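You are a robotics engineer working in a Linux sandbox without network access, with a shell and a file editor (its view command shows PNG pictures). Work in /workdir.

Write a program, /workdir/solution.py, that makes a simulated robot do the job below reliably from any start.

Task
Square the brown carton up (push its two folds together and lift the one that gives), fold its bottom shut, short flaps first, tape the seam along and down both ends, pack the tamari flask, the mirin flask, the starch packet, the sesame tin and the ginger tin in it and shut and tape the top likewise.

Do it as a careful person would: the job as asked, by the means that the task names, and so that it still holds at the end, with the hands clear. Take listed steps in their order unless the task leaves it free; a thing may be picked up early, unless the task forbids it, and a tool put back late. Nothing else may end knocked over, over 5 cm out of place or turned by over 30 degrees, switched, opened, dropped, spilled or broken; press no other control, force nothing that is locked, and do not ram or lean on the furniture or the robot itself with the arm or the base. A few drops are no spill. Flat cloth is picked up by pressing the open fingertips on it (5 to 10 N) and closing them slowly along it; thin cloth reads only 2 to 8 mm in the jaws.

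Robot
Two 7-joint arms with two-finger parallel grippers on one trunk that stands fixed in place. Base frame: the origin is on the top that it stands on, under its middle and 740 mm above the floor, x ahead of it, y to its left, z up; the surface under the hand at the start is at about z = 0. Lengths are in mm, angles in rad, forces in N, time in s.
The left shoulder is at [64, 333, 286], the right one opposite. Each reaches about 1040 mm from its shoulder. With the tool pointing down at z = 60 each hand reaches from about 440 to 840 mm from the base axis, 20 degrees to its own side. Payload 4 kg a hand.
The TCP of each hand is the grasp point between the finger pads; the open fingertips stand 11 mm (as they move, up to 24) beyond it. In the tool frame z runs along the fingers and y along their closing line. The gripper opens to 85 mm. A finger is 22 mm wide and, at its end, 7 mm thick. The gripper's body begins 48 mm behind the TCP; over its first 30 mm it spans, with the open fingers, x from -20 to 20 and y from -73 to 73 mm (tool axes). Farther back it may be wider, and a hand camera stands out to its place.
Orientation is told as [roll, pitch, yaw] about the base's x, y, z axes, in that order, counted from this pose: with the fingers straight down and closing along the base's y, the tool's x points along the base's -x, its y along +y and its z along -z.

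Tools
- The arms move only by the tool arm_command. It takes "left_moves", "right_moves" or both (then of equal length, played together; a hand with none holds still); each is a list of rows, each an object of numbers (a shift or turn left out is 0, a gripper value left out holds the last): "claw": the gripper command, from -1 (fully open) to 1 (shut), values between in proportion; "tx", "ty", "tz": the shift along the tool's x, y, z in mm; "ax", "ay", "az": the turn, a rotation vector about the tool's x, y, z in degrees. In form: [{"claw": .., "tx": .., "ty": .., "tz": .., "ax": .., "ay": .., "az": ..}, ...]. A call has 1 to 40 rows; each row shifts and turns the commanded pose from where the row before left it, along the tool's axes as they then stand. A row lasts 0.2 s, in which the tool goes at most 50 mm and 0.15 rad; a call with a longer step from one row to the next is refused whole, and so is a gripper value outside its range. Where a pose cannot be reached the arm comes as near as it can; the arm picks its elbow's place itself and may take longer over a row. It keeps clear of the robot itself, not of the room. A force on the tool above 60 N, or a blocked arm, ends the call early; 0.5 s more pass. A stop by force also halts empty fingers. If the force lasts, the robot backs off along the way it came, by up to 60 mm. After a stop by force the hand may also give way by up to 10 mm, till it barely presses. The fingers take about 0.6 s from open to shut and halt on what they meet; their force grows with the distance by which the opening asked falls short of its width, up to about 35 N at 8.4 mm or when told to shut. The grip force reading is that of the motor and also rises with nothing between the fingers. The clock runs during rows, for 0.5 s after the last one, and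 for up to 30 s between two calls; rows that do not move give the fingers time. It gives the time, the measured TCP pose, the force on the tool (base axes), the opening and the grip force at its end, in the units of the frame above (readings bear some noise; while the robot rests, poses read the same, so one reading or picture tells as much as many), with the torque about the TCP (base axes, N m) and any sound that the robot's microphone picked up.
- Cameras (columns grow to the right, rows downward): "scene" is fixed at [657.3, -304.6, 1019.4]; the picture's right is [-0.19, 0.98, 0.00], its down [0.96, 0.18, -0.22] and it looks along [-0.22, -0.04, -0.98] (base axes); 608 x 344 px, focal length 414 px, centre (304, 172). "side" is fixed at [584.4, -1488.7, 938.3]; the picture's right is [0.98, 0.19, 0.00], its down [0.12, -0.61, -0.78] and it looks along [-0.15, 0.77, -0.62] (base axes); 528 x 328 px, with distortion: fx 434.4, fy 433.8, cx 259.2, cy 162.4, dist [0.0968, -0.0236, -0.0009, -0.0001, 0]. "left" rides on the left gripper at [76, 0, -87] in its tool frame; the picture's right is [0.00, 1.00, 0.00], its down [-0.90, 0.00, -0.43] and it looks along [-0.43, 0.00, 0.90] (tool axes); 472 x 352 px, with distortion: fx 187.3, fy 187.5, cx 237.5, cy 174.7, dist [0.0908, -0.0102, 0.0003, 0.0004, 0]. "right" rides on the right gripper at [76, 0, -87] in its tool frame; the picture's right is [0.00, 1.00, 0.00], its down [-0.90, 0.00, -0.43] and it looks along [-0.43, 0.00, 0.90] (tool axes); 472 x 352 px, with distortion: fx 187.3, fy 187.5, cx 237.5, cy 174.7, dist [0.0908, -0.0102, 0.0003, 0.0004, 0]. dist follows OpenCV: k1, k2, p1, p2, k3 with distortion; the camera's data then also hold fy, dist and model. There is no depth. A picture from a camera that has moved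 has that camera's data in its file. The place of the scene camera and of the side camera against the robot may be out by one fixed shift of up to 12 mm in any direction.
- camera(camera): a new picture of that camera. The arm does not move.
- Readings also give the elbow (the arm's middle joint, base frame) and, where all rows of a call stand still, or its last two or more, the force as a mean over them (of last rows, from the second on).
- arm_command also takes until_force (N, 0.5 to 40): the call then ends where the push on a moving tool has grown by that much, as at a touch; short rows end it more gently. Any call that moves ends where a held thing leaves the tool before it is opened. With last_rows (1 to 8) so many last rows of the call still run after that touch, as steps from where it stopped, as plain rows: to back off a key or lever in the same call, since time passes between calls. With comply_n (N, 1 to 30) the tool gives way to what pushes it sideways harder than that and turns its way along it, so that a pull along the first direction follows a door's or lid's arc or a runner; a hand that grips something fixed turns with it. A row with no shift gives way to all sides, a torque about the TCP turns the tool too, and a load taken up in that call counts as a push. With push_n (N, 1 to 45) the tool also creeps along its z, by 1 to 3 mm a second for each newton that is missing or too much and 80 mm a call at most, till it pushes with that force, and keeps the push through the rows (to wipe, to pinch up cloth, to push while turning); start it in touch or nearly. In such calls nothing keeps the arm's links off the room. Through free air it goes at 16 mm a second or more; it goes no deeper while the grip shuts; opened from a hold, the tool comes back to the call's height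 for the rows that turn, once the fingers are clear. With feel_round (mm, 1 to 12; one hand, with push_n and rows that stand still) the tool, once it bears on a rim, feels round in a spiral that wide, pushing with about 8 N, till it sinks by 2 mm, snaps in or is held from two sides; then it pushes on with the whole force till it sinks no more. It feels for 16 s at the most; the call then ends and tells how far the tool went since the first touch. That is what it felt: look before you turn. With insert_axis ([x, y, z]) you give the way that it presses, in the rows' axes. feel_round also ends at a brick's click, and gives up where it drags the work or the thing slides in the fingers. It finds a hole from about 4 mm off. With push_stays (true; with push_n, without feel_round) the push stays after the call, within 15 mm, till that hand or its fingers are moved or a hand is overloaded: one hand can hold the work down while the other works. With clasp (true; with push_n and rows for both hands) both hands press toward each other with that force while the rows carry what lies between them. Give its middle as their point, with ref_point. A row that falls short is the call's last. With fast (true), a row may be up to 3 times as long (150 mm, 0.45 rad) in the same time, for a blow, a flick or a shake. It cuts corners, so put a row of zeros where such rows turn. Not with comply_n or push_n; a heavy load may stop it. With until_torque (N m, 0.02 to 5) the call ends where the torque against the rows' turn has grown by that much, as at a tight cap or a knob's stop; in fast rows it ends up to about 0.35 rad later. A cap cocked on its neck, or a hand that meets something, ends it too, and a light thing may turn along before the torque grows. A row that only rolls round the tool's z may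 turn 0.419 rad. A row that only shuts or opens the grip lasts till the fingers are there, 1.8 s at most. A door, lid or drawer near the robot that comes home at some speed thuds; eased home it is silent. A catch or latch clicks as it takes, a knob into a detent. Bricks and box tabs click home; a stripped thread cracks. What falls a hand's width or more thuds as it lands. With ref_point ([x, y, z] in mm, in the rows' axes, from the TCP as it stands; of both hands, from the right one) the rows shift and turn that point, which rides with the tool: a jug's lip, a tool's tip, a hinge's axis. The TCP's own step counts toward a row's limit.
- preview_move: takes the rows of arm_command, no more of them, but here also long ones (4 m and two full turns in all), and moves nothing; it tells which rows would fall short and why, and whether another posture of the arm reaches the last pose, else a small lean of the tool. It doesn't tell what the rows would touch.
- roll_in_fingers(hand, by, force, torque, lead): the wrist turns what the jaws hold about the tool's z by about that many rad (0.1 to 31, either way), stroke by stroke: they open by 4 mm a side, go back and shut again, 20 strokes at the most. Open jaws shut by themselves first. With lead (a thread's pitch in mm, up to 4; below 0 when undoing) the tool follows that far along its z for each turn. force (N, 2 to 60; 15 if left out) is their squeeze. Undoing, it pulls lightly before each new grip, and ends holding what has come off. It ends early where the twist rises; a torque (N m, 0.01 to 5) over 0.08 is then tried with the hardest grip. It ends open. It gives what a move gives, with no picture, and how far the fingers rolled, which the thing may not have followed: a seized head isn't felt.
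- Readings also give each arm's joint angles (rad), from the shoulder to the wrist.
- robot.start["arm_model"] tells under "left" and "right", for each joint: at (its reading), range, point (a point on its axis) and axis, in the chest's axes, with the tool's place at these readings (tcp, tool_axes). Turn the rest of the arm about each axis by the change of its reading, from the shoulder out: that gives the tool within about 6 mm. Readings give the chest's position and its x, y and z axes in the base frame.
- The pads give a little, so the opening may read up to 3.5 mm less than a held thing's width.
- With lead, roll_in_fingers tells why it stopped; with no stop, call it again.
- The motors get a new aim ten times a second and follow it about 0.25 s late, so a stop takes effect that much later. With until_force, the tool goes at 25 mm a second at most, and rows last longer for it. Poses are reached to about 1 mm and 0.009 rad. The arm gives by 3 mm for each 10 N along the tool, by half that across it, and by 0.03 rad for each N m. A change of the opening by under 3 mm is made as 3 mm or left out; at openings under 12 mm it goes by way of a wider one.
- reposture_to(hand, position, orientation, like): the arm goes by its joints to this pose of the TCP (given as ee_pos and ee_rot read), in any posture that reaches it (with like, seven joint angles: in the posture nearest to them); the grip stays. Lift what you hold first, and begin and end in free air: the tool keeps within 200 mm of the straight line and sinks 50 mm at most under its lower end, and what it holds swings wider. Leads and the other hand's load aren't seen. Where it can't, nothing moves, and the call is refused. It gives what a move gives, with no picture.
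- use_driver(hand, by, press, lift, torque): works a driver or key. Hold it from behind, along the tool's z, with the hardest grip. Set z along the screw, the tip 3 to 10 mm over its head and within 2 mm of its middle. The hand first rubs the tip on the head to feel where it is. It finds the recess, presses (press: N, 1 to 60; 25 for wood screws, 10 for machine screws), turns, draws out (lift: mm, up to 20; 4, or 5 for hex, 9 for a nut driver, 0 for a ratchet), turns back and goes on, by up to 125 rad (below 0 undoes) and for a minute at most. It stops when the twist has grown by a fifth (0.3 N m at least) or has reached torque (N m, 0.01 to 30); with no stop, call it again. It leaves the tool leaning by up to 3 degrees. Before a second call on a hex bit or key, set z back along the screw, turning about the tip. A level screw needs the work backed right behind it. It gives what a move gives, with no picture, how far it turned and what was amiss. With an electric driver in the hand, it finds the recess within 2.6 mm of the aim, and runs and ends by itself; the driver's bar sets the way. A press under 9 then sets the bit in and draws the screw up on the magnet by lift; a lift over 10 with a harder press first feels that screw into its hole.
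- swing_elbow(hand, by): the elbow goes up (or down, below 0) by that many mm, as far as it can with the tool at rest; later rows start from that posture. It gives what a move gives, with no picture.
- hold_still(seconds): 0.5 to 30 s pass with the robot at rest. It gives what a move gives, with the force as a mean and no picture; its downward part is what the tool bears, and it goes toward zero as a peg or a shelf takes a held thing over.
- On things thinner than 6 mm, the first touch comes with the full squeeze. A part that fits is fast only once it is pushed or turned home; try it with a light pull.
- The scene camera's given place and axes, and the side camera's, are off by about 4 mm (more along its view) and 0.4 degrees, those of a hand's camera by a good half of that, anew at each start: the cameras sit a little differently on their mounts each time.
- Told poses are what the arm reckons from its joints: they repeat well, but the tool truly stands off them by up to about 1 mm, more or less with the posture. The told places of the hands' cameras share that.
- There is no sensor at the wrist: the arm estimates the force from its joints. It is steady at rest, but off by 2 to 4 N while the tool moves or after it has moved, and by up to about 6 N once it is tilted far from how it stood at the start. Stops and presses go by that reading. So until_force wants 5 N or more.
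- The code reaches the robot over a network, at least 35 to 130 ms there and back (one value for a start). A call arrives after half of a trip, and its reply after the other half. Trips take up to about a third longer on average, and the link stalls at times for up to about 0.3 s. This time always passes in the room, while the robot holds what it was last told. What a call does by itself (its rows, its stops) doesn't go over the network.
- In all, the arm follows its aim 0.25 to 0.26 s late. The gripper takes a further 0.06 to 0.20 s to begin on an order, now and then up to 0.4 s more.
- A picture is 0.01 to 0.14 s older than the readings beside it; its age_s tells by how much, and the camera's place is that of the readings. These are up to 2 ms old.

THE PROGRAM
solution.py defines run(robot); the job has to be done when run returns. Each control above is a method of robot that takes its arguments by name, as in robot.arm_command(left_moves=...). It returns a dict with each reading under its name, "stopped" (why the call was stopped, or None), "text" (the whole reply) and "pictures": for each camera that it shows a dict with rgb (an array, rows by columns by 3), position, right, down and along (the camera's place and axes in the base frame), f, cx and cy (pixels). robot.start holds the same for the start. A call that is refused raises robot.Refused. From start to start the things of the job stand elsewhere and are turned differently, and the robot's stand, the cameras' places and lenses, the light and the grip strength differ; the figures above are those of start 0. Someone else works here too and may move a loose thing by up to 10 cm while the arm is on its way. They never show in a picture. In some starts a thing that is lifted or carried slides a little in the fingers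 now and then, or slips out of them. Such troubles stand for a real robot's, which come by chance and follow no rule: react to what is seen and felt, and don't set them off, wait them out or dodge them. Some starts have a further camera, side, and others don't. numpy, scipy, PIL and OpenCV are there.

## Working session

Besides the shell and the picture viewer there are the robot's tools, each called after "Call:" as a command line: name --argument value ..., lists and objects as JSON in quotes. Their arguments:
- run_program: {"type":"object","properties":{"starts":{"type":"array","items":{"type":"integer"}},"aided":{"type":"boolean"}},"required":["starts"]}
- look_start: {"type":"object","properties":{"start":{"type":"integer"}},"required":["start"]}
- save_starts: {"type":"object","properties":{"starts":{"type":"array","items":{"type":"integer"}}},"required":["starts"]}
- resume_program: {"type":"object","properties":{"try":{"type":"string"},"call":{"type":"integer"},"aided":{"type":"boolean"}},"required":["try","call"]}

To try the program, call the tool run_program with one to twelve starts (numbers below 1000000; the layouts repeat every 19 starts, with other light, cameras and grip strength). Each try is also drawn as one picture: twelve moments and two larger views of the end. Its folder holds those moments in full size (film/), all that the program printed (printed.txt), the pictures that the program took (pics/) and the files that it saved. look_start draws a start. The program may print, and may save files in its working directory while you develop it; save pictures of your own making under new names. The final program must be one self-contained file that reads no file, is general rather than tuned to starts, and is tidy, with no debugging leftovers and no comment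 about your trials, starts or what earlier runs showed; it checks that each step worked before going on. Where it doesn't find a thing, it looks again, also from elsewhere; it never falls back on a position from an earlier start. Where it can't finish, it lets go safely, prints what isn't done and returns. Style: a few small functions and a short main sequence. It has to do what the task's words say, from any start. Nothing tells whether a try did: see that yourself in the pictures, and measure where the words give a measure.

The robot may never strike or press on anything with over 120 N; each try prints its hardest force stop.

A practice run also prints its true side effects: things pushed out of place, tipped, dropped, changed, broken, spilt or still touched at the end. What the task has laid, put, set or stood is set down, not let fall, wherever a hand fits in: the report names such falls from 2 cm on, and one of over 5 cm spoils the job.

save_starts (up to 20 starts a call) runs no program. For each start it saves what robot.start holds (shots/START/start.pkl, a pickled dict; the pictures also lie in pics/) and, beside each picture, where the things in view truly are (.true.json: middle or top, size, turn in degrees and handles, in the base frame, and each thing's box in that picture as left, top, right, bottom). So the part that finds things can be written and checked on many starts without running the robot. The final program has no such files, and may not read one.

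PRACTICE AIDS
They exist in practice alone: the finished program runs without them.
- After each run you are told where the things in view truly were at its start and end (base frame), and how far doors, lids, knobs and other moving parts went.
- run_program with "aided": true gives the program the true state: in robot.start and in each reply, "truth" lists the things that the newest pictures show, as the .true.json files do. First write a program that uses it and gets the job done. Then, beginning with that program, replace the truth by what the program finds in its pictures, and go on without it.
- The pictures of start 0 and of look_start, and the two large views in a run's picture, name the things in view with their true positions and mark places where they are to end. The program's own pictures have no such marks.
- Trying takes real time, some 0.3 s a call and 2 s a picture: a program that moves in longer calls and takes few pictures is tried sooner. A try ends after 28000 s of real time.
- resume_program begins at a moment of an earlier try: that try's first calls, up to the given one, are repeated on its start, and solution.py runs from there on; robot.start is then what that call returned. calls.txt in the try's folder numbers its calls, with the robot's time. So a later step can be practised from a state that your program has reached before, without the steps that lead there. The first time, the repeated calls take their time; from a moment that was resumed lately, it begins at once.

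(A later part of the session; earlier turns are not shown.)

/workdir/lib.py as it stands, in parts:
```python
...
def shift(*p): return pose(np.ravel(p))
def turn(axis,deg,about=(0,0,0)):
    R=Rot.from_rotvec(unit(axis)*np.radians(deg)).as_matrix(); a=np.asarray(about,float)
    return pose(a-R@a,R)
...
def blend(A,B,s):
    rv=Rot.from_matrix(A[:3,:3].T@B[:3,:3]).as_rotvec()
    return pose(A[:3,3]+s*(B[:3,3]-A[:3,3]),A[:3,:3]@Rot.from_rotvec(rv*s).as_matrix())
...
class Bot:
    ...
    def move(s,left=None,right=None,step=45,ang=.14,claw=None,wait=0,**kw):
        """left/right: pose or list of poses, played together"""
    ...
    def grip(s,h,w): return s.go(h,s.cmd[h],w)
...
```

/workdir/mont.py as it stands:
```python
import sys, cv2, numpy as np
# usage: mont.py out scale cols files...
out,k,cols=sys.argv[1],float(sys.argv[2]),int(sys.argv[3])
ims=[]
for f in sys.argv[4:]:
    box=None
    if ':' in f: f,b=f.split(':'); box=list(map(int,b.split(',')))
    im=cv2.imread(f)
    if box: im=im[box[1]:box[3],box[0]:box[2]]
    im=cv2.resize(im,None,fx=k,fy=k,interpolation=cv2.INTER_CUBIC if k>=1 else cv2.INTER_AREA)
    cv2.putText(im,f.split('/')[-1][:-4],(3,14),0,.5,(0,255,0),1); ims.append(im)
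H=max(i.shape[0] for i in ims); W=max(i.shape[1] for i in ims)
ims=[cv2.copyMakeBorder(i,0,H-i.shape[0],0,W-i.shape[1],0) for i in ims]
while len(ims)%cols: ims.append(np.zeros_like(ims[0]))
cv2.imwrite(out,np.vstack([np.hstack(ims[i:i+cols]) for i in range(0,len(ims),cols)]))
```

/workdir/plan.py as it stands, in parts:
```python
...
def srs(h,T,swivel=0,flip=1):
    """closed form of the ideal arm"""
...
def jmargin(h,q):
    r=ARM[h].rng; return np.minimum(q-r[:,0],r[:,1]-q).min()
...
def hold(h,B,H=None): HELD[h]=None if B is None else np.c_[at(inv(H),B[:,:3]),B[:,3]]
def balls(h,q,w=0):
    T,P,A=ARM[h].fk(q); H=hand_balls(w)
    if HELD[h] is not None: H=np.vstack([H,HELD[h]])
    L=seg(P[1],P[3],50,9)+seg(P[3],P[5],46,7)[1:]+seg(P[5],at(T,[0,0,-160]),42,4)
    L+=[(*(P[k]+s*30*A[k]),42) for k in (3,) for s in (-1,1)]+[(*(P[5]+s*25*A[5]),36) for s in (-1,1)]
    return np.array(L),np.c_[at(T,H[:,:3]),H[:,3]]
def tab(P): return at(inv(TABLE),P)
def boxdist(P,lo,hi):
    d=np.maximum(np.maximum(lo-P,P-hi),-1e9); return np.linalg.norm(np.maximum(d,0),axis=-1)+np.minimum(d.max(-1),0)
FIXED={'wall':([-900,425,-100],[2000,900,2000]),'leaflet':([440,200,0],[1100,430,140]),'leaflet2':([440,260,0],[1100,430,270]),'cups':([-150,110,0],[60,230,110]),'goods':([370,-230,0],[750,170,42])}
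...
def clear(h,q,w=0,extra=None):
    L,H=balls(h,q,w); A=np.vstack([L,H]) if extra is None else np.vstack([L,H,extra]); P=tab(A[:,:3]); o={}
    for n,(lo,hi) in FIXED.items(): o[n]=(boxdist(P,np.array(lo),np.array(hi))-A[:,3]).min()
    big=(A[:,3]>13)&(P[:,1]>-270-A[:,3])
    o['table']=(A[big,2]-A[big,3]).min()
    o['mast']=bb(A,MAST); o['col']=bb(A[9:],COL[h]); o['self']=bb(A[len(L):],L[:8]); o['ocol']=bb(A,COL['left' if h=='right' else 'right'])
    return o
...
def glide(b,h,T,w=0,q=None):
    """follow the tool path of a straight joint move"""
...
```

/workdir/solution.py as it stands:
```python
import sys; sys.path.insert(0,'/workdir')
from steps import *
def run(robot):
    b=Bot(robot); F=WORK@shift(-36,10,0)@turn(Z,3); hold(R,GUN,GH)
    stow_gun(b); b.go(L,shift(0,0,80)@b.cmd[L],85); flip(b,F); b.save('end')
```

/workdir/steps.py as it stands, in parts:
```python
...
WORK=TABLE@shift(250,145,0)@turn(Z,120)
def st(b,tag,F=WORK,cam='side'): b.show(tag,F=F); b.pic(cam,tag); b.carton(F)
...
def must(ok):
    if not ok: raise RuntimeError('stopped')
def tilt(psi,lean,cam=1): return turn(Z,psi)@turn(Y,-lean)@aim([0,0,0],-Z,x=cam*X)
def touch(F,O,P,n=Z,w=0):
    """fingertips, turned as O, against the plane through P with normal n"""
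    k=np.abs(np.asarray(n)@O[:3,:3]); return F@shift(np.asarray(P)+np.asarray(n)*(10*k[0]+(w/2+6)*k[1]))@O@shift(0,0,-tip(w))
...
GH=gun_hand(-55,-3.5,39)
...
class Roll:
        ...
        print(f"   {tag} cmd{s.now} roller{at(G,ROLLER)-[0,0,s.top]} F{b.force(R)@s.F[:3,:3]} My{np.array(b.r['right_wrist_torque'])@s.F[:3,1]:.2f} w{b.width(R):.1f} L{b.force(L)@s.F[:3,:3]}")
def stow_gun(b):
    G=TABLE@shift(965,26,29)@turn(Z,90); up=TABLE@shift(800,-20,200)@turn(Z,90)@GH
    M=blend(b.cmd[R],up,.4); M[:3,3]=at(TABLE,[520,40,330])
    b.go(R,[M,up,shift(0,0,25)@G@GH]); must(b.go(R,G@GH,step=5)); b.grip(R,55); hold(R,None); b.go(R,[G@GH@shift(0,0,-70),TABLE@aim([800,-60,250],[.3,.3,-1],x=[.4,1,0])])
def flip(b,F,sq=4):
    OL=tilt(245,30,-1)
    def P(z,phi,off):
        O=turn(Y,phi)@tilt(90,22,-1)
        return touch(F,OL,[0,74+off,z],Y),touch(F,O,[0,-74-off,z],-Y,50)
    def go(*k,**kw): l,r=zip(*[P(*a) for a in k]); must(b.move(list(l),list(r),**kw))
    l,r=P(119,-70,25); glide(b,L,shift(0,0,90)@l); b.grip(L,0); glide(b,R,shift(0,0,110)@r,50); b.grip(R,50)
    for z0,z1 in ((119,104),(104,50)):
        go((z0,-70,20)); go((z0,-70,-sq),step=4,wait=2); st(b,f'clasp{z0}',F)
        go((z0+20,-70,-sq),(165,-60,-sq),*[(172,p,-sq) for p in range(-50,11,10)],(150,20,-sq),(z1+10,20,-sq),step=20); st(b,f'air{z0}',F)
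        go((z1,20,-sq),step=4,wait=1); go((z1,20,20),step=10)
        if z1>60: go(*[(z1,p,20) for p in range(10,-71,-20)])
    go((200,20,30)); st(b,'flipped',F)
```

```bash
cd /workdir; cat plan.py; cat dry.py; cat t2.py; cat util.py
```

```text
"""offline kinematics, clearances, a fake robot and a viewer"""
from lib import *
MODEL=pickle.load(open('/workdir/shots/0/start.pkl','rb'))['arm_model']
ARM={h:Arm(MODEL[h]) for h in HANDS}
SH={'left':np.array([60,330,286.]),'right':np.array([60,-330,286.])}
def wrap(a): return (a+np.pi)%(2*np.pi)-np.pi
def Rz(a): c,s=np.cos(a),np.sin(a); return np.array([[c,-s,0],[s,c,0],[0,0,1]])
def Ry(a): c,s=np.cos(a),np.sin(a); return np.array([[c,0,s],[0,1,0],[-s,0,c]])
def srs(h,T,swivel=0,flip=1):
    """closed form of the ideal arm"""
    W=T[:3,3]-309.5*T[:3,2]-SH[h]; d=np.linalg.norm(W)
    if not 240<d<734: return None
    n=W/d; up=unit(Z-n*n[2]); side=np.cross(n,up); a=(421**2-314.4**2+d*d)/(2*d)
    E=a*n+np.sqrt(421**2-a*a)*(up*np.cos(swivel)+side*np.sin(swivel))
    q1=np.arctan2(E[1],E[0]); q2=np.arccos(E[2]/421)
    if E[:2]@W[:2]<0: q1=wrap(q1+np.pi); q2=-q2
    R=Rz(q1)@Ry(q2); f=R.T@(W-E); q3=np.arctan2(f[1],f[0]); q4=np.arccos(f[2]/314.4)
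    M=(R@Rz(q3)@Ry(q4)).T@T[:3,:3]@np.diag([-1,-1,1.])
    q6=flip*np.arccos(np.clip(M[2,2],-1,1)); q5=np.arctan2(flip*M[1,2],flip*M[0,2]); q7=np.arctan2(flip*M[2,1],-flip*M[2,0])
    g=1 if h=='left' else -1
    return np.array([-g*q1,q2,g*q3,q4,g*q5,q6,g*q7])
def jmargin(h,q):
    r=ARM[h].rng; return np.minimum(q-r[:,0],r[:,1]-q).min()
def seg(a,b,r,n): return [(*(a+(b-a)*s),r) for s in np.linspace(0,1,n)]
def hand_balls(w):
    t=tip(w); o=[]
    for s in (-1,1):
        for x in (-6,6):
            o+=[(x,s*(w/2+3.5),z,4.5) for z in (t-4,t-12,t-20)]+[(x,s*(w/2+8),t-32,8)]
        o+=[(0,s*(w/2+12),t-48,14),(0,s*(w*.2+40),-58,16),(0,s*(w*.12+46),-74,17)]
    o+=[(0,0,-68,21),(0,0,-100,38),(0,0,-135,38),(76,0,-97,24),(50,0,-115,14),(-52,0,-118,24),(55,-25,-175,20),(55,25,-175,20)]
    return np.array(o,float)
GUN=np.array([(x,-17,0,16) for x in range(-140,-30,20)]+[(38+28*np.cos(a),10+28*np.sin(a),z,25) for a in np.arange(8)*np.pi/4 for z in (-5,5)]+[(x,y,z,12) for x,y in ((142,-50.5),(122,-35),(105,-25)) for z in (-17,0,17)],float)
HELD={'left':None,'right':None}
def hold(h,B,H=None): HELD[h]=None if B is None else np.c_[at(inv(H),B[:,:3]),B[:,3]]
def balls(h,q,w=0):
    T,P,A=ARM[h].fk(q); H=hand_balls(w)
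    if HELD[h] is not None: H=np.vstack([H,HELD[h]])
    L=seg(P[1],P[3],50,9)+seg(P[3],P[5],46,7)[1:]+seg(P[5],at(T,[0,0,-160]),42,4)
    L+=[(*(P[k]+s*30*A[k]),42) for k in (3,) for s in (-1,1)]+[(*(P[5]+s*25*A[5]),36) for s in (-1,1)]
    return np.array(L),np.c_[at(T,H[:,:3]),H[:,3]]
def tab(P): return at(inv(TABLE),P)
def boxdist(P,lo,hi):
    d=np.maximum(np.maximum(lo-P,P-hi),-1e9); return np.linalg.norm(np.maximum(d,0),axis=-1)+np.minimum(d.max(-1),0)
FIXED={'wall':([-900,425,-100],[2000,900,2000]),'leaflet':([440,200,0],[1100,430,140]),'leaflet2':([440,260,0],[1100,430,270]),'cups':([-150,110,0],[60,230,110]),'goods':([370,-230,0],[750,170,42])}
MAST=np.array(seg(np.array([0,0,30.]),np.array([0,0,130.]),60,3)+seg(np.array([0,0,130.]),np.array([-100,0,800.]),30,14))
COL={h:np.array(seg(SH[h]*[1,1,0],SH[h],48,6)) for h in HANDS}
def bb(A,B): return (np.linalg.norm(A[:,None,:3]-B[None,:,:3],axis=2)-A[:,None,3]-B[None,:,3]).min()
def clear(h,q,w=0,extra=None):
    L,H=balls(h,q,w); A=np.vstack([L,H]) if extra is None else np.vstack([L,H,extra]); P=tab(A[:,:3]); o={}
    for n,(lo,hi) in FIXED.items(): o[n]=(boxdist(P,np.array(lo),np.array(hi))-A[:,3]).min()
    big=(A[:,3]>13)&(P[:,1]>-270-A[:,3])
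    o['table']=(A[big,2]-A[big,3]).min()
    o['mast']=bb(A,MAST); o['col']=bb(A[9:],COL[h]); o['self']=bb(A[len(L):],L[:8]); o['ocol']=bb(A,COL['left' if h=='right' else 'right'])
    return o
def best(h,T,w=0,q0=None,sw=np.radians([0,15,-15,30,-30,50,-50,70,-70]),skip=(),flips=(1,-1)):
    out=[]
    for s in sw:
        for f in flips:
            q=srs(h,T,s,f)
            if q is None: return None
            m=jmargin(h,q)
            if m<.05: continue
            c=min(v for k,v in clear(h,q,w).items() if k not in skip)
            if q0 is not None: c=min([c]+[v+10 for a in (.25,.5,.75) for k,v in clear(h,q0+(q-q0)*a,w).items() if k not in skip])
            out.append((abs(s)*.5+max(0,.4-m)*3+max(0,50-c)/25+(0 if q0 is None else np.abs(q-q0).sum()*.05),q,m,c))
    return min(out,key=lambda a:a[0]) if out else None
def view(b,h,eye,target):
    """put the hand camera at eye, any roll"""
    o=[]
    for r in range(0,360,30):
        T=aim(eye,np.array(target,float)-eye,y=[.01,.02,-1])@turn(Z,r)@inv(CAM); k=best(h,T,85,b.q(h))
        if k and k[3]>10: o.append((k[0],r,T,k[1]))
    for c,r,T,q in sorted(o)[:4]:
        try: b.repose(h,T,q); return True
        except b.robot.Refused as e: print('view refused',q.round(2).tolist())
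    print('no view'); return False
def goto(b,h,T,w=0):
    k=best(h,T,w,b.q(h),skip=('goods',))
    if k is None: raise RuntimeError('no posture')
    b.repose(h,T,k[1])
    if np.abs(b.q(h)-k[1]).max()>.3 or k[3]<10: print('   goto',h,'want',k[1].round(2).tolist(),'got',b.q(h).round(2).tolist(),'clear %.0f'%k[3])
class Refused(Exception): pass
class Fake:
    Refused=Refused
    def __init__(s,state):
        s.q={h:np.array(state[h+'_joint angles']) for h in HANDS}; s.w={h:state[h+'_gripper_width'] for h in HANDS}; s.t=0; s.n=0
        s.T={h:ARM[h].fk(s.q[h])[0] for h in HANDS}; s.start=dict(s.reply(),arm_model=MODEL,truth=state.get('truth',[]),pictures=state.get('pictures',{})); s.log=[]; s.worst={}
    def reply(s,text=''):
        r={'t':s.t,'stopped':None,'text':text,'pictures':{}}
        for h in HANDS:
            T=s.T[h]; r.update({h+'_ee_pos':T[:3,3],h+'_ee_rot':Rot.from_matrix(T[:3,:3]@R0).as_euler('xyz'),h+'_force':[0,0,0],h+'_wrist_torque':[0,0,0],h+'_gripper_width':s.w[h],h+'_joint angles':s.q[h]})
        return r
    def check(s,hands):
        for h in hands:
            c=clear(h,s.q[h],s.w[h]); c['joint']=jmargin(h,s.q[h])*100
            c['arms']=bb(*[np.vstack(balls(k,s.q[k],s.w[k])) for k in HANDS])
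            for k,v in c.items():
                if v<s.worst.get((h,k),(25,))[0]: s.worst[h,k]=(v,s.q[h].round(2).tolist())
    def report(s):
        if s.worst: print('   !',s.n,'; '.join(f'{h[0]}.{k} {v[0]:.0f}'+(f' {v[1]}' if k=='joint' else '') for (h,k),v in s.worst.items()))
        s.worst={}; s.n+=1; s.log.append((dict(s.q),dict(s.w)))
    def arm_command(s,left_moves=None,right_moves=None,**kw):
        M={h:m for h,m in zip(HANDS,(left_moves,right_moves)) if m}; text=''
        for i in range(len(list(M.values())[0])):
            for h in M:
                r=M[h][i]; g=lambda *k:[r.get(a,0) for a in k]
                s.T[h]=s.T[h]@pose(g('tx','ty','tz'),Rot.from_rotvec(g('ax','ay','az'),degrees=True).as_matrix())
                if 'claw' in r: s.w[h]=(1-r['claw'])*42.5
                s.q[h],ok=follow(h,s.T[h],s.q[h])
                if not ok: text='out of reach'
            s.check(M); s.t+=.2
        s.t+=.5; s.report(); return s.reply(text)
    def reposture_to(s,hand,position,orientation,like=None):
        T=pose(position,Rot.from_euler('xyz',orientation).as_matrix()@R0); q,ok=ARM[hand].ik(T,s.q[hand] if like is None else like)
        if not ok: raise Refused('no')
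        q0=s.q[hand]
        for a in np.linspace(0,1,12): s.q[hand]=q0+(q-q0)*a; s.check([hand])
        s.T[hand]=T; s.t+=4; s.report(); return s.reply()
    def camera(s,camera): return dict(s.reply(),pictures={camera:{'rgb':np.zeros((4,4,3),np.uint8)}})
def draw(q,w,boxes=(),size=520,span=1100,centre=(300,150,250)):
    """top, front and right views in the table frame"""
    S=[(b,(90,90,90)) for b in np.vstack([MAST,*COL.values()])]
    for h,c in zip(HANDS,((255,160,120),(120,160,255))):
        L,H=balls(h,q[h],w[h]); S+=[(b,c) for b in L]+[(b,tuple(k*.6 for k in c)) for b in H]
    out=[]; k=size/span
    for e1,e2 in ((X,Y),(X,Z),(Y,Z)):
        im=np.full((size,size,3),255,np.uint8); px=lambda P:(int(size/2+k*(P-centre)@e1),int(size/2-k*(P-centre)@e2))
        for b,c in sorted(S,key=lambda a:tab(a[0][:3])@np.cross(e1,e2)):
            cv2.circle(im,px(tab(b[:3])),int(b[3]*k),c,-1); cv2.circle(im,px(tab(b[:3])),int(b[3]*k),(60,60,60),1)
        for T,lo,hi in [(TABLE,*v) for v in FIXED.values()]+[(TABLE,(-900,-250,-20),(2000,425,0))]+list(boxes):
            C=tab(at(T,[[(lo,hi)[i>>a&1][a] for a in range(3)] for i in range(8)]))
            for i in range(8):
                for a in range(3):
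                    if not i>>a&1: cv2.line(im,px(C[i]),px(C[i|1<<a]),(0,140,0),1)
        out.append(im)
    return np.hstack(out)
def glide(b,h,T,w=0,q=None):
    """follow the tool path of a straight joint move"""
    if q is None:
        k=best(h,T,w,b.q(h),skip=('goods',),flips=(np.sign(b.q(h)[5]),))
        if k is None: raise RuntimeError('no posture')
        q=k[1]
    q,ok=ARM[h].ik(T,q); q0=b.q(h); n=int(np.abs(q-q0).max()/.07)+1
    b.go(h,[ARM[h].fk(q0+(q-q0)*(i+1)/n)[0] for i in range(n-1)]+[T])
    if np.abs(b.q(h)-q).max()>.3: print('   glide',h,'want',q.round(2).tolist(),'got',b.q(h).round(2).tolist())
def pinch(Fl,x,d,lean=0,cam=1): return Fl@shift(x,d,0)@turn(Z,lean)@aim([0,0,0],-Y,x=cam*X)
FLAT=np.array([(x,y,0,8) for x in (-165,-85,0,85,165) for y in (-115,-40,40,115)],float)

def follow(h,T,q,gain=0):
    """stand-in for the robot's own choice of elbow"""
    F,P,A=ARM[h].fk(q); n=np.linalg.svd(np.vstack([np.cross(A,F[:3,3]-P).T/300,A.T]))[2][-1]
    e=ARM[h].fk(q+.01*n)[1][3]-P[3]
    return ARM[h].ik(T,q+n*np.clip(gain*e[2]/2,-.05,.05),20)
import sys,runpy,os
from plan import *
from util import start,truth
# usage: dry.py start | state.pkl
a=sys.argv[1]; st=dict(start(int(a)),truth=list(truth(int(a)).values())) if a.isdigit() else pickle.load(open(a,'rb'))
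f=Fake(st); os.makedirs('/tmp/dry',exist_ok=True); os.chdir('/tmp/dry')
Bot.pic=lambda *a,**k:None; Bot.carton=lambda *a,**k:None; Bot.show=lambda s,tag,*a,**k:print(tag,end=' ')
try: runpy.run_path('/workdir/solution.py')['run'](f)
except Exception as e:
    import traceback; print('ERR',repr(e),[(l.name,l.lineno) for l in traceback.extract_tb(e.__traceback__)[1:] if 'solution' in l.filename])
finally: pickle.dump(f.log,open('/tmp/dry/log.pkl','wb')); print('t',f.t)
from steps import *
import itertools
FIXED.pop('goods')
def clasp_pose(C,side,half,phi,beta,w,cam):
    """C: x along the clasp axis, z up, origin between the contacts"""
    O=turn(X,phi)@turn(Y,side*beta)@aim([0,0,0],-Z,x=cam*side*X)
    return touch(C,O,[side*half,0,0],side*X,w)
def score(h,T,w):
    q=srs(h,T,0)
    if q is None: return -99,'reach'
    c=clear(h,q,w); c['table']+=25; c['joint']=jmargin(h,q)*200; k=min(c,key=c.get); return c[k],k
if __name__=='__main__':
  for name,A,half,zs in (('x',np.eye(4),104,(119,74,50)),('y',turn(Z,90),74,(119,104,50))):
    for F in (WORK,TABLE@shift(270,160,0)@turn(Z,135),TABLE@shift(260,200,0)@turn(Z,150),TABLE@shift(260,200,0)@turn(Z,90)):
      for s in (1,-1):
        o=[]
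        for h,side in ((L,1),(R,-1)):
            res=[]
            for p0,beta,cam in itertools.product(range(-80,-9,10),(20,30,45,60),(1,-1)):
                m=min(score(h,clasp_pose(F@shift(0,0,z)@A,side,half,s*(p0+d),beta,50,cam),50) for z,d in ((zs[0],0),(zs[1],0),(150,30),(150,60),(zs[1],90),(zs[2],90)))
                res.append((round(m[0]),m[1],p0,beta,cam))
            o.append(max(res))
        print(name,tab(F[:3,3])[:2],s,o)
import pickle, json, cv2, numpy as np
def start(s): return pickle.load(open(f'/workdir/shots/{s}/start.pkl','rb'))
def truth(s):
    T={}
    for c in ('scene','side','left','right'):
        try:
            for t in json.load(open(f'/workdir/shots/{s}/pics/000_{c}.true.json'))['things']: T[t['name']]=t
        except FileNotFoundError: pass
    return T
def project(p,P):
    P=np.asarray(P,float)-np.asarray(p['position'])
    z=P@np.asarray(p['along']); z=np.where(z<1,np.nan,z)
    x=P@np.asarray(p['right'])/z; y=P@np.asarray(p['down'])/z
    if 'dist' in p:
        k1,k2,p1,p2,k3=p['dist']; r=x*x+y*y
        bad=r>4
        g=1+k1*r+k2*r*r+k3*r**3
        x,y=x*g+2*p1*x*y+p2*(r+2*x*x), y*g+p1*(r+2*y*y)+2*p2*x*y
        x=np.where(bad,np.nan,x)
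    return np.stack([p['f']*x+p['cx'],p.get('fy',p['f'])*y+p['cy']],-1)
def ortho(p,x0,x1,y0,y1,z=0,res=2):
    xs=np.arange(x1,x0,-res); ys=np.arange(y1,y0,-res)
    X,Y=np.meshgrid(xs,ys,indexing='ij')
    uv=np.nan_to_num(project(p,np.stack([X,Y,np.full_like(X,z)],-1)),nan=-10).astype(np.float32)
    return cv2.remap(p['rgb'],uv[...,0],uv[...,1],cv2.INTER_CUBIC)
def loadpic(path):
    p=json.load(open(path.replace('.png','.json'))); p['rgb']=cv2.imread(path)[:,:,::-1].copy(); return p
def rect(p,T,x0,x1,y0,y1,res=1,z=0):
    """plane z of frame T, x to the right, y up"""
    xs=np.arange(x0,x1,res); ys=np.arange(y1,y0,-res)
    Xg,Yg=np.meshgrid(xs,ys)
    P=np.stack([Xg,Yg,np.full_like(Xg,z,dtype=float)],-1)@T[:3,:3].T+T[:3,3]
    uv=np.nan_to_num(project(p,P),nan=-10).astype(np.float32)
    return cv2.remap(p['rgb'],uv[...,0],uv[...,1],cv2.INTER_CUBIC)[:,:,::-1].copy()
def grid(im,x0,x1,y0,y1,res,step=20):
    o=im.copy()
    for x in np.arange(np.ceil(x0/step)*step,x1,step):
        c=int(round((x-x0)/res)); cv2.line(o,(c,0),(c,im.shape[0]),(0,255,0),1)
    for y in np.arange(np.ceil(y0/step)*step,y1,step):
        r=int(round((y1-y)/res)); cv2.line(o,(0,r),(im.shape[1],r),(0,255,0),1)
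    im=cv2.addWeighted(im,.7,o,.3,0)
    for x in np.arange(np.ceil(x0/step)*step,x1,step): cv2.putText(im,'%d'%x,(int((x-x0)/res),10),0,.35,(255,0,0),1)
    for y in np.arange(np.ceil(y0/step)*step,y1,step): cv2.putText(im,'%d'%y,(0,int((y1-y)/res)),0,.35,(255,0,0),1)
    return im
def pk(path): return pickle.load(open(path,'rb'))
def ray(p,uv):
    uv=np.asarray(uv,float).reshape(-1,1,2); K=np.array([[p['f'],0,p['cx']],[0,p.get('fy',p['f']),p['cy']],[0,0,1]])
    n=cv2.undistortPoints(uv,K,np.array(p.get('dist',[0]*5),float))[:,0]
    return n[:,:1]*np.asarray(p['right'])+n[:,1:]*np.asarray(p['down'])+np.asarray(p['along'])
def onz(p,uv,z):
    d=ray(p,uv); o=np.asarray(p['position']); return o+d*((z-o[2])/d[:,2:])
```

```bash
cd /workdir; ls runs/048_start3 runs/048_start3/film; ls start0/pics; python mont.py v/m.png 1.4 2 shots/3/pics/000_scene.png shots/3/pics/000_side.png
```

```text
runs/048_start3:
calls.txt
cut.pkl
cut.png
down.pkl
down.png
end.state
film
film.png
off.pkl
off.png
paths.log
pics
printed.txt
solution.py
start.state

runs/048_start3/film:
00_193s.png
01_193s.png
02_205s.png
03_205s.png
04_205s.png
05_205s.png
06_216s.png
07_216s.png
08_216s.png
09_216s.png
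10_218s.png
11_218s.png
000_left.json
000_left.png
000_right.json
000_right.png
000_scene.json
000_scene.png
000_side.json
000_side.png
```

View /workdir/v/m.png

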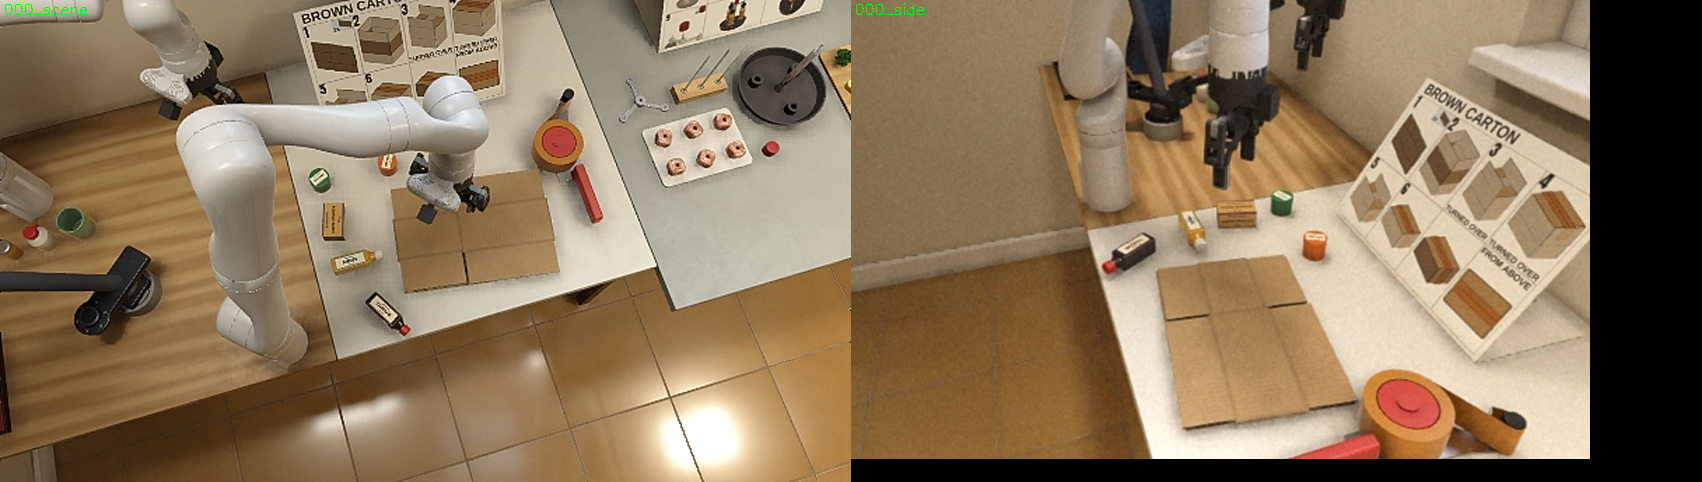

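```bash
cd /workdir; cat > t3.py <<'E'
from steps import *
import itertools
FIXED.pop('goods')
def score(h,T,w):
    q=srs(h,T,0)
    if q is None: return -99,'reach'
    c=clear(h,q,w); c['table']+=25; c['joint']=jmargin(h,q)*200; k=min(c,key=c.get); return round(c[k]),k
for F in (WORK,WORK@shift(-36,10,0)@turn(Z,3)):
    res=[]
    for psi,lean,cam in itertools.product(range(190,351,10),(20,25,30,35,40),(1,-1)):
        O=tilt(psi,lean,cam); ly=np.degrees(np.arcsin(-O[1,2]))
        if ly<14: continue
        res.append((min(score(L,touch(F,O,[0,74+o,z],Y),0) for z in (50,119,172) for o in (0,20)),psi,lean,cam,round(ly)))
    print(sorted(res)[::-1][:8])
    for s in (1,-1):
      res=[]
      for p0,beta,cam in itertools.product(range(-80,-9,10),(15,20,25,30),(1,-1)):
        res.append((min(score(R,touch(F,turn(Y,s*(p0+d))@tilt(90,beta,cam),[0,-74-o,z],-Y,50),50) for z,d in ((119,0),(104,0),(170,30),(170,60),(104,90),(50,90)) for o in (0,20)),s*p0,s*(p0+90),beta,cam))
      print(sorted(res)[::-1][:6])
E
python t3.py
```

```text
[((45, 'mast'), 320, 25, 1, 16), ((45, 'mast'), 320, 25, -1, 16), ((45, 'mast'), 310, 20, 1, 15), ((39, 'mast'), 330, 30, 1, 14), ((39, 'mast'), 330, 30, -1, 14), ((36, 'mast'), 310, 20, -1, 15), ((34, 'mast'), 310, 25, 1, 19), ((34, 'mast'), 310, 25, -1, 19)]
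[((21, 'leaflet2'), -70, 20, 15, 1), ((13, 'joint'), -80, 10, 15, 1), ((10, 'leaflet2'), -70, 20, 20, 1), ((4, 'leaflet2'), -80, 10, 20, 1), ((2, 'wall'), -60, 30, 15, 1), ((2, 'leaflet2'), -70, 20, 25, 1)]
[((21, 'leaflet2'), 20, -70, 15, 1), ((13, 'joint'), 10, -80, 15, 1), ((10, 'leaflet2'), 20, -70, 20, 1), ((4, 'leaflet2'), 10, -80, 20, 1), ((2, 'wall'), 30, -60, 15, 1), ((2, 'leaflet2'), 20, -70, 25, 1)]
[((44, 'mast'), 310, 20, 1, 15), ((44, 'mast'), 310, 20, -1, 15), ((34, 'mast'), 300, 20, 1, 17), ((34, 'mast'), 300, 20, -1, 17), ((32, 'mast'), 320, 25, 1, 16), ((32, 'mast'), 320, 25, -1, 16), ((27, 'mast'), 310, 25, 1, 19), ((27, 'mast'), 310, 25, -1, 19)]
[((32, 'leaflet2'), -60, 30, 15, 1), ((23, 'leaflet2'), -70, 20, 15, 1), ((21, 'leaflet2'), -60, 30, 20, 1), ((13, 'leaflet2'), -70, 20, 20, 1), ((11, 'leaflet'), -60, 30, 25, 1), ((10, 'leaflet'), -60, 30, 15, -1)]
[((32, 'leaflet2'), 30, -60, 15, 1), ((23, 'leaflet2'), 20, -70, 15, 1), ((21, 'leaflet2'), 30, -60, 20, 1), ((13, 'leaflet2'), 20, -70, 20, 1), ((11, 'leaflet2'), 30, -60, 25, 1), ((10, 'leaflet2'), 30, -60, 15, -1)]
```

```bash
cd /workdir; cat > t3.py <<'E'
from steps import *
import itertools
def ori(lx,ly,spin): # wrist toward +x by lx, +y by ly
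    return turn(X,-ly)@turn(Y,lx)@aim([0,0,0],-Z,x=[np.cos(np.radians(spin)),np.sin(np.radians(spin)),0])
def score(h,T,w,C,kind,sw=0):
    q=srs(h,T,sw)
    if q is None: return -99,'reach'
    c=clear(h,q,w); c['table']+=10; c['joint']=jmargin(h,q)*200
    A=np.vstack(balls(h,q,w)); A=A[A[:,3]>13]; P=at(inv(C),A[:,:3])
    if kind=='roll': d=boxdist(np.c_[np.hypot(P[:,0],P[:,2]),P[:,1]],np.array([-158,-76]),np.array([158,76]))
    elif kind=='down': d=boxdist(P,np.array([-104,-76,-119]),np.array([104,76,50]))
    else: d=boxdist(P,np.array([-104,-76,-50]),np.array([104,76,119]))
    c['box']=(d-A[:,3]).min()*2+15
    k=min(c,key=c.get); return round(c[k]),k
def Cf(u,v,z,y): return TABLE@shift(u,v,z)@turn(Z,y)
if __name__=='__main__':
  for C,kind in ((Cf(250,145,119,120),'down'),(Cf(270,150,330,90),'roll'),(Cf(290,130,330,75),'roll'),(Cf(300,100,250,70),'roll'),(Cf(260,150,50,90),'up'),(Cf(260,130,50,75),'up'),(Cf(250,145,50,105),'up')):
    res=[]
    for lx,ly,spin in itertools.product(range(-30,31,15),range(10,46,5),range(0,360,30)):
        res.append((min(score(L,touch(C,ori(lx,ly,spin),[0,74+o,0],Y),0,C,kind) for o in ((0,) if kind=='roll' else (0,15))),lx,ly,spin))
    print(tab(C[:3,3]),kind,'L',sorted(res)[::-1][:6])
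    if kind=='roll': print('   R',[(r,score(R,touch(C,turn(Y,r)@ori(0,-90,90),[0,-74,0],-Y,60),60,C,kind)) for r in range(-180,181,45)])
    else: print('   R',[(b,s,score(R,touch(C,ori(0,-b,s),[0,-74,0],-Y,60),60,C,kind)) for b in (15,25,35,45) for s in (90,270)])
E
python t3.py
```

```text
[250. 145. 119.] down L [((35, 'box'), 15, 20, 270), ((35, 'box'), -15, 20, 270), ((31, 'mast'), 0, 20, 270), ((31, 'box'), -30, 20, 270), ((31, 'box'), -30, 20, 90), ((30, 'box'), 15, 20, 300)]
   R [(15, 90, (25, 'box')), (15, 270, (12, 'leaflet2')), (25, 90, (11, 'leaflet2')), (25, 270, (-2, 'leaflet2')), (35, 90, (-5, 'leaflet2')), (35, 270, (-22, 'leaflet2')), (45, 90, (-32, 'leaflet2')), (45, 270, (-38, 'leaflet2'))]
[270. 150. 330.] roll L [((51, 'box'), 30, 40, 120), ((49, 'box'), 15, 35, 120), ((47, 'box'), 30, 40, 90), ((46, 'wall'), 15, 40, 330), ((46, 'wall'), 15, 40, 150), ((46, 'wall'), 15, 40, 120)]
   R [(-180, (-11, 'joint')), (-135, (-11, 'joint')), (-90, (-11, 'joint')), (-45, (-11, 'joint')), (0, (-11, 'joint')), (45, (-11, 'joint')), (90, (-11, 'joint')), (135, (-11, 'joint')), (180, (-11, 'joint'))]
[290. 130. 330.] roll L [((60, 'box'), 15, 45, 90), ((59, 'box'), 15, 45, 120), ((55, 'box'), 15, 40, 90), ((54, 'box'), 15, 40, 120), ((52, 'box'), 15, 45, 330), ((52, 'box'), 15, 45, 240)]
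   R [(-180, (13, 'joint')), (-135, (13, 'joint')), (-90, (13, 'joint')), (-45, (13, 'joint')), (0, (13, 'joint')), (45, (13, 'joint')), (90, (13, 'joint')), (135, (13, 'joint')), (180, (13, 'joint'))]
[300. 100. 250.] roll L [((52, 'joint'), 15, 40, 120), ((52, 'joint'), 15, 40, 90), ((52, 'joint'), -15, 40, 90), ((52, 'box'), -15, 35, 90), ((51, 'joint'), -15, 40, 60), ((50, 'box'), 15, 35, 90)]
   R [(-180, (45, 'joint')), (-135, (45, 'joint')), (-90, (45, 'joint')), (-45, (45, 'joint')), (0, (26, 'joint')), (45, (45, 'joint')), (90, (45, 'joint')), (135, (45, 'joint')), (180, (45, 'joint'))]
[260. 150.  50.] up L [((14, 'box'), -15, 25, 300), ((13, 'cups'), 0, 15, 90), ((11, 'mast'), -15, 30, 300), ((11, 'box'), -15, 20, 300), ((11, 'box'), -15, 20, 60), ((10, 'cups'), -15, 20, 120)]
   R [(15, 90, (-9, 'box')), (15, 270, (13, 'box')), (25, 90, (2, 'box')), (25, 270, (18, 'goods')), (35, 90, (9, 'box')), (35, 270, (18, 'goods')), (45, 90, (14, 'leaflet')), (45, 270, (5, 'leaflet'))]
[260. 130.  50.] up L [((14, 'box'), -15, 25, 300), ((13, 'cups'), 0, 15, 90), ((11, 'cups'), 15, 15, 90), ((11, 'box'), 15, 20, 60), ((11, 'box'), -15, 20, 300), ((11, 'box'), -15, 20, 60)]
   R [(15, 90, (-9, 'box')), (15, 270, (13, 'box')), (25, 90, (2, 'box')), (25, 270, (13, 'goods')), (35, 90, (9, 'box')), (35, 270, (13, 'goods')), (45, 90, (12, 'goods')), (45, 270, (12, 'goods'))]
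[250. 145.  50.] up L [((17, 'mast'), 0, 30, 210), ((16, 'cups'), 0, 15, 90), ((14, 'box'), 0, 30, 270), ((12, 'box'), 0, 25, 270), ((11, 'box'), 0, 30, 240), ((9, 'cups'), 15, 15, 90)]
   R [(15, 90, (-9, 'box')), (15, 270, (-11, 'leaflet')), (25, 90, (-8, 'leaflet')), (25, 270, (-21, 'leaflet')), (35, 90, (-22, 'leaflet')), (35, 270, (-24, 'leaflet')), (45, 90, (-25, 'leaflet')), (45, 270, (-26, 'leaflet'))]
```

```bash
cd /workdir; sed -i 's/-158,-76/-138,-76/; s/\[158,76\]/[138,76]/; s/-76,-119\]/-76,-89]/; s/104,76,50\]/104,76,80]/; s/-76,-50\]/-76,-80]/; s/104,76,119\]/104,76,89]/' t3.py
sed -i "s/for C,kind in .*/for C,kind in ((Cf(250,145,89,120),'down'),(Cf(290,110,240,70),'roll'),(Cf(260,150,80,90),'up'),(Cf(260,170,80,75),'up'),(Cf(250,130,80,70),'up'),(Cf(240,130,80,90),'up'),(Cf(250,145,80,105),'up')):/" t3.py; python t3.py
```

```text
[250. 145.  89.] down L [((35, 'box'), -15, 20, 270), ((31, 'box'), -30, 20, 270), ((30, 'box'), 0, 15, 270), ((30, 'box'), -15, 20, 240), ((29, 'joint'), 15, 20, 270), ((28, 'box'), 15, 15, 270)]
   R [(15, 90, (25, 'box')), (15, 270, (12, 'leaflet2')), (25, 90, (9, 'leaflet2')), (25, 270, (-2, 'leaflet2')), (35, 90, (-30, 'leaflet2')), (35, 270, (-30, 'leaflet2')), (45, 90, (-49, 'leaflet2')), (45, 270, (-49, 'leaflet2'))]
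[290. 110. 240.] roll L [((52, 'box'), -15, 35, 90), ((50, 'box'), 15, 35, 90), ((50, 'box'), -15, 35, 60), ((48, 'box'), 15, 35, 120), ((47, 'box'), 0, 35, 120), ((47, 'box'), 0, 35, 60)]
   R [(-180, (52, 'joint')), (-135, (52, 'joint')), (-90, (52, 'joint')), (-45, (52, 'joint')), (0, (22, 'joint')), (45, (52, 'joint')), (90, (52, 'joint')), (135, (52, 'joint')), (180, (52, 'joint'))]
[260. 150.  80.] up L [((34, 'box'), -15, 20, 270), ((30, 'joint'), 0, 20, 270), ((30, 'joint'), 0, 20, 90), ((29, 'cups'), -15, 20, 90), ((29, 'box'), 0, 15, 270), ((29, 'box'), 0, 15, 90)]
   R [(15, 90, (25, 'box')), (15, 270, (25, 'box')), (25, 90, (39, 'box')), (25, 270, (27, 'leaflet')), (35, 90, (30, 'leaflet')), (35, 270, (25, 'leaflet')), (45, 90, (18, 'leaflet')), (45, 270, (18, 'leaflet'))]
[260. 170.  80.] up L [((30, 'joint'), 15, 20, 270), ((30, 'joint'), 15, 20, 90), ((27, 'box'), 0, 15, 270), ((27, 'box'), -15, 15, 270), ((27, 'box'), -15, 15, 90), ((25, 'box'), 15, 15, 270)]
   R [(15, 90, (25, 'box')), (15, 270, (24, 'box')), (25, 90, (39, 'leaflet')), (25, 270, (39, 'leaflet')), (35, 90, (25, 'leaflet')), (35, 270, (25, 'leaflet')), (45, 90, (13, 'leaflet')), (45, 270, (14, 'leaflet'))]
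[250. 130.  80.] up L [((30, 'joint'), 15, 20, 270), ((30, 'cups'), 15, 20, 90), ((27, 'box'), 0, 15, 270), ((27, 'box'), -15, 15, 270), ((27, 'box'), -15, 15, 90), ((25, 'joint'), -15, 20, 270)]
   R [(15, 90, (25, 'box')), (15, 270, (24, 'box')), (25, 90, (39, 'box')), (25, 270, (39, 'box')), (35, 90, (41, 'goods')), (35, 270, (41, 'goods')), (45, 90, (38, 'joint')), (45, 270, (41, 'goods'))]
[240. 130.  80.] up L [((29, 'box'), 0, 15, 270), ((29, 'box'), 0, 15, 90), ((26, 'joint'), 0, 20, 270), ((26, 'joint'), 0, 20, 90), ((23, 'mast'), -15, 15, 270), ((23, 'mast'), -15, 15, 90)]
   R [(15, 90, (25, 'box')), (15, 270, (25, 'box')), (25, 90, (39, 'box')), (25, 270, (39, 'box')), (35, 90, (49, 'leaflet')), (35, 270, (45, 'leaflet')), (45, 90, (40, 'leaflet')), (45, 270, (38, 'leaflet'))]
[250. 145.  80.] up L [((37, 'box'), 0, 20, 270), ((35, 'mast'), 0, 25, 270), ((35, 'box'), 0, 25, 240), ((30, 'box'), 0, 15, 90), ((29, 'box'), 0, 15, 270), ((28, 'box'), -15, 15, 270)]
   R [(15, 90, (25, 'box')), (15, 270, (10, 'leaflet')), (25, 90, (19, 'leaflet')), (25, 270, (-11, 'leaflet')), (35, 90, (-2, 'leaflet')), (35, 270, (-24, 'leaflet')), (45, 90, (-24, 'leaflet')), (45, 270, (-26, 'leaflet'))]
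```

```bash
cd /workdir; python - <<'E'
s=open('steps.py').read()
s=s[:s.index('def stow_gun')]+'''def stow_gun(b):
    G=TABLE@shift(965,26,29)@turn(Z,90); up=TABLE@shift(800,-20,200)@turn(Z,90)@GH
    M=blend(b.cmd[R],up,.4); M[:3,3]=at(TABLE,[520,40,300])
    b.go(R,[M,up,shift(0,0,25)@G@GH]); must(b.go(R,G@GH,step=5)); b.grip(R,55); hold(R,None); b.go(R,[G@GH@shift(0,0,-70),TABLE@aim([800,-60,250],[.3,.3,-1],x=[.4,1,0])])
def ori(lx,ly,spin): return turn(X,-ly)@turn(Y,lx)@aim([0,0,0],-Z,x=[np.cos(np.radians(spin)),np.sin(np.radians(spin)),0])
def Cf(u,v,z,y): return TABLE@shift(u,v,z)@turn(Z,y)
LAND=Cf(260,150,0,90)
def flip(b,F,sq=4):
    sin=lambda a:np.sin(np.radians(a))
    def P(C,ly,beta,roll,off):
        l=touch(C,ori(-20,ly,90),[0,74+off,-10*sin(ly)],Y)
        return l,touch(C,ori(0,-beta,90)@turn(Z,roll),[0,-74-off,10-10*sin(beta)],-Y,60)
    def go(*k,**kw):
        path=[k[0]]
        for a,c in zip(k,k[1:]):
            n=int(max(gap(a[0],c[0])[0]/25,*np.abs(np.subtract(a[1:4],c[1:4]))/6))+1
            path+=[(blend(a[0],c[0],s),*(np.array(a[1:])*(1-s)+np.array(c[1:])*s)) for s in np.arange(1,n+1)/n]
        l,r=zip(*[P(*a) for a in path]); must(b.move(list(l),list(r),**kw))
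    A=F@shift(0,0,89); M=Cf(290,110,240,70); E=LAND@shift(0,0,80); up=lambda C,z:shift(0,0,z)@C
    l,r=P(A,20,17,0,15); b.grip(L,0); glide(b,L,up(l,110)); glide(b,R,up(r,130),60); b.grip(R,60)
    go((A,20,17,0,15)); go((A,20,17,0,-sq),step=4,wait=2); st(b,'clasp',F)
    go((A,20,17,0,-sq),(up(A,60),20,17,0,-sq),(blend(up(A,150),M,.6),30,35,0,-sq),(M,38,90,0,-sq)); st(b,'level',M)
    go((M,38,90,0,-sq),(M,38,90,RS*180,-sq)); st(b,'rolled',M)
    go((M,38,90,RS*180,-sq),(blend(M,E,.4),30,45,RS*180,-sq),(up(E,15),20,25,RS*180,-sq)); st(b,'above',LAND)
    go((E,20,25,RS*180,-sq),step=4,wait=1); go((E,20,25,RS*180,20),step=10); go((up(E,130),20,25,RS*180,20)); st(b,'flipped',LAND)
RS=1
'''
open('steps.py','w').write(s)
E
python dry.py runs/048_start3/end.state; sed -i 's/^RS=1/RS=-1/' steps.py;  python dry.py runs/048_start3/end.state
```

```text
   ! 0 r.joint 6 [-1.3, 0.81, -1.5, 1.63, -0.04, 1.98, -0.22]; r.leaflet 14; r.table 24
   ! 1 r.leaflet 20; r.table -1
   ! 2 r.leaflet 20; r.table -1
   glide right want [0.44, 0.36, 0.0, 1.67, -0.18, 1.35, 2.56] got [-0.3, 1.12, -1.82, 1.64, 0.8, 1.73, 1.43]
clasp    ! 11 l.mast -1
level rolled above    ! 14 l.cups 24
   ! 15 l.cups 23; l.mast 16
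   ! 16 l.mast 18
flipped t 41.10000000000003
   ! 0 r.joint 6 [-1.3, 0.81, -1.5, 1.63, -0.04, 1.98, -0.22]; r.leaflet 14; r.table 24
   ! 1 r.leaflet 20; r.table -1
   ! 2 r.leaflet 20; r.table -1
   glide right want [0.44, 0.36, 0.0, 1.67, -0.18, 1.35, 2.56] got [-0.3, 1.12, -1.82, 1.64, 0.8, 1.73, 1.43]
clasp    ! 11 l.mast -1
level    ! 12 r.joint 3 [-0.97, 2.17, -2.13, 1.93, 0.61, 1.44, 3.02]; r.goods -48; r.table -9
SHORT [[1.35, 0.1, -0.22, 2.27, 1.17, 0.66, 1.67], [-0.43, 2.17, -3.02, 2.15, 0.88, 1.72, 3.02]]
ERR RuntimeError('short') [('run', 5)]
t 34.29999999999996/workdir/lib.py:103: UserWarning: Gimbal lock detected. Setting third angle to zero since it is not possible to uniquely determine all angles.
  q0={h:s.q(h) for h in seq}; s.r=s.robot.arm_command(**args,**kw); s.note(s.r)
/workdir/lib.py:103: UserWarning: Gimbal lock detected. Setting third angle to zero since it is not possible to uniquely determine all angles.
  q0={h:s.q(h) for h in seq}; s.r=s.robot.arm_command(**args,**kw); s.note(s.r)
```

```bash
cd /workdir; sed -i 's/^RS=-1/RS=1/; s/glide(b,R,up(r,130),60); b.grip(R,60)/goto(b,R,up(r,150),60); b.grip(R,60); print(b.q(R).round(2).tolist())/' steps.py;  python dry.py runs/048_start3/end.state 2>&1 | grep -v -e Warn -e q0=; python - <<'E'
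from steps import *
L_=pickle.load(open('/tmp/dry/log.pkl','rb'))
for q,w in L_[-9:]: print(q[L].round(2).tolist(),q[R].round(2).tolist())
E
```

```text
   ! 0 r.joint 6 [-1.3, 0.81, -1.5, 1.63, -0.04, 1.98, -0.22]; r.leaflet 14; r.table 24
   ! 1 r.leaflet 20; r.table -1
   ! 2 r.leaflet 20; r.table -1
[0.44, 0.34, 0.0, 1.63, -0.18, 1.41, 2.55]
clasp    ! 11 l.mast -1; r.joint 6 [-0.33, 0.92, 0.08, 1.95, -0.78, 1.82, 2.99]
level    ! 12 r.joint 3 [-0.09, 0.96, 0.43, 1.95, -0.82, 2.01, 1.87]
rolled    ! 13 r.joint 3 [-0.09, 0.96, 0.43, 1.96, -0.82, 2.01, 0.04]
above    ! 14 l.cups 24
   ! 15 l.cups 23; l.mast 16
   ! 16 l.mast 18
flipped t 38.20000000000001
[1.49, 0.59, -0.21, 1.48, 0.48, 1.44, 1.45] [0.44, 0.34, 0.0, 1.63, -0.18, 1.41, 2.55]
[1.5, 0.74, -0.19, 1.61, 0.54, 1.19, 1.33] [0.43, 0.55, -0.01, 1.86, -0.21, 0.98, 2.63]
[1.47, 0.75, -0.18, 1.6, 0.55, 1.19, 1.36] [0.45, 0.53, -0.02, 1.91, -0.22, 0.95, 2.61]
[1.35, 0.1, -0.22, 2.27, 1.17, 0.66, 1.67] [-0.33, 0.92, 0.08, 1.95, -0.78, 1.82, 2.99]
[1.35, 0.1, -0.22, 2.27, 1.17, 0.66, 1.67] [-0.09, 0.96, 0.43, 1.96, -0.82, 2.01, 0.04]
[1.36, 0.5, -0.21, 2.12, 0.92, 0.78, 1.56] [0.69, 0.58, 0.62, 2.0, -0.75, 1.11, -0.38]
[1.38, 0.54, -0.19, 2.13, 0.96, 0.74, 1.51] [0.68, 0.61, 0.61, 2.01, -0.78, 1.08, -0.35]
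[1.42, 0.52, -0.2, 2.18, 0.97, 0.74, 1.44] [0.63, 0.63, 0.62, 1.97, -0.76, 1.12, -0.32]
[1.3, 0.24, -0.32, 2.01, 0.66, 1.05, 1.87] [0.72, 0.4, 0.71, 1.81, -0.57, 1.4, -0.58]
```

```bash
cd /workdir; sed -i 's/M=Cf(290,110,240,70)/M=Cf(290,120,200,62)/; s/(blend(up(A,150),M,.6),30,35,0,-sq)/(blend(up(A,130),M,.7),22,30,0,-sq)/; s/(blend(M,E,.4),30,45,RS\*180,-sq)/(blend(M,E,.3),26,45,RS*180,-sq)/; s/LAND=Cf(260,150,0,90)/LAND=Cf(265,160,0,85)/' steps.py;  python dry.py runs/048_start3/end.state 2>&1 | grep -v -e Warn -e q0=; python - <<'E'
from steps import *
L_=pickle.load(open('/tmp/dry/log.pkl','rb'))
for q,w in L_[-7:]: print(q[L].round(2).tolist(),q[R].round(2).tolist())
E
```

```text
   ! 0 r.joint 6 [-1.3, 0.81, -1.5, 1.63, -0.04, 1.98, -0.22]; r.leaflet 14; r.table 24
   ! 1 r.leaflet 20; r.table -1
   ! 2 r.leaflet 20; r.table -1
[0.44, 0.34, 0.0, 1.63, -0.18, 1.41, 2.55]
clasp    ! 11 r.joint 5 [-0.33, 0.84, 0.12, 2.03, -0.81, 1.63, 3.01]; l.joint 11 [1.22, 0.14, -0.18, 2.42, 1.67, 0.45, 1.37]
level    ! 12 l.joint 11 [1.22, 0.14, -0.18, 2.42, 1.67, 0.45, 1.37]; r.joint 4 [-0.06, 1.08, 0.56, 2.06, -0.89, 2.0, 0.65]
rolled    ! 13 l.joint 11 [1.22, 0.14, -0.18, 2.42, 1.67, 0.45, 1.37]; r.joint 4 [-0.06, 1.08, 0.56, 2.06, -0.89, 2.0, 0.25]
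above    ! 14 l.cups 25
   ! 15 l.cups 23; r.leaflet 23
flipped t 38.00000000000001
[1.47, 0.75, -0.18, 1.6, 0.55, 1.19, 1.36] [0.45, 0.53, -0.02, 1.91, -0.22, 0.95, 2.61]
[1.22, 0.14, -0.18, 2.42, 1.67, 0.45, 1.37] [-0.55, 1.01, -0.12, 2.04, -0.79, 1.57, 3.0]
[1.22, 0.14, -0.18, 2.42, 1.67, 0.45, 1.37] [-0.06, 1.08, 0.56, 2.06, -0.89, 2.0, 0.25]
[1.31, 0.47, -0.2, 2.18, 1.01, 0.7, 1.6] [0.85, 0.66, 0.91, 2.03, -0.89, 1.23, -0.29]
[1.33, 0.51, -0.18, 2.2, 1.06, 0.67, 1.53] [0.83, 0.69, 0.89, 2.04, -0.92, 1.21, -0.26]
[1.37, 0.49, -0.18, 2.26, 1.08, 0.66, 1.46] [0.77, 0.71, 0.89, 2.0, -0.91, 1.23, -0.23]
[1.23, 0.19, -0.32, 2.07, 0.68, 0.97, 1.98] [0.9, 0.47, 1.03, 1.84, -0.68, 1.47, -0.51]
```

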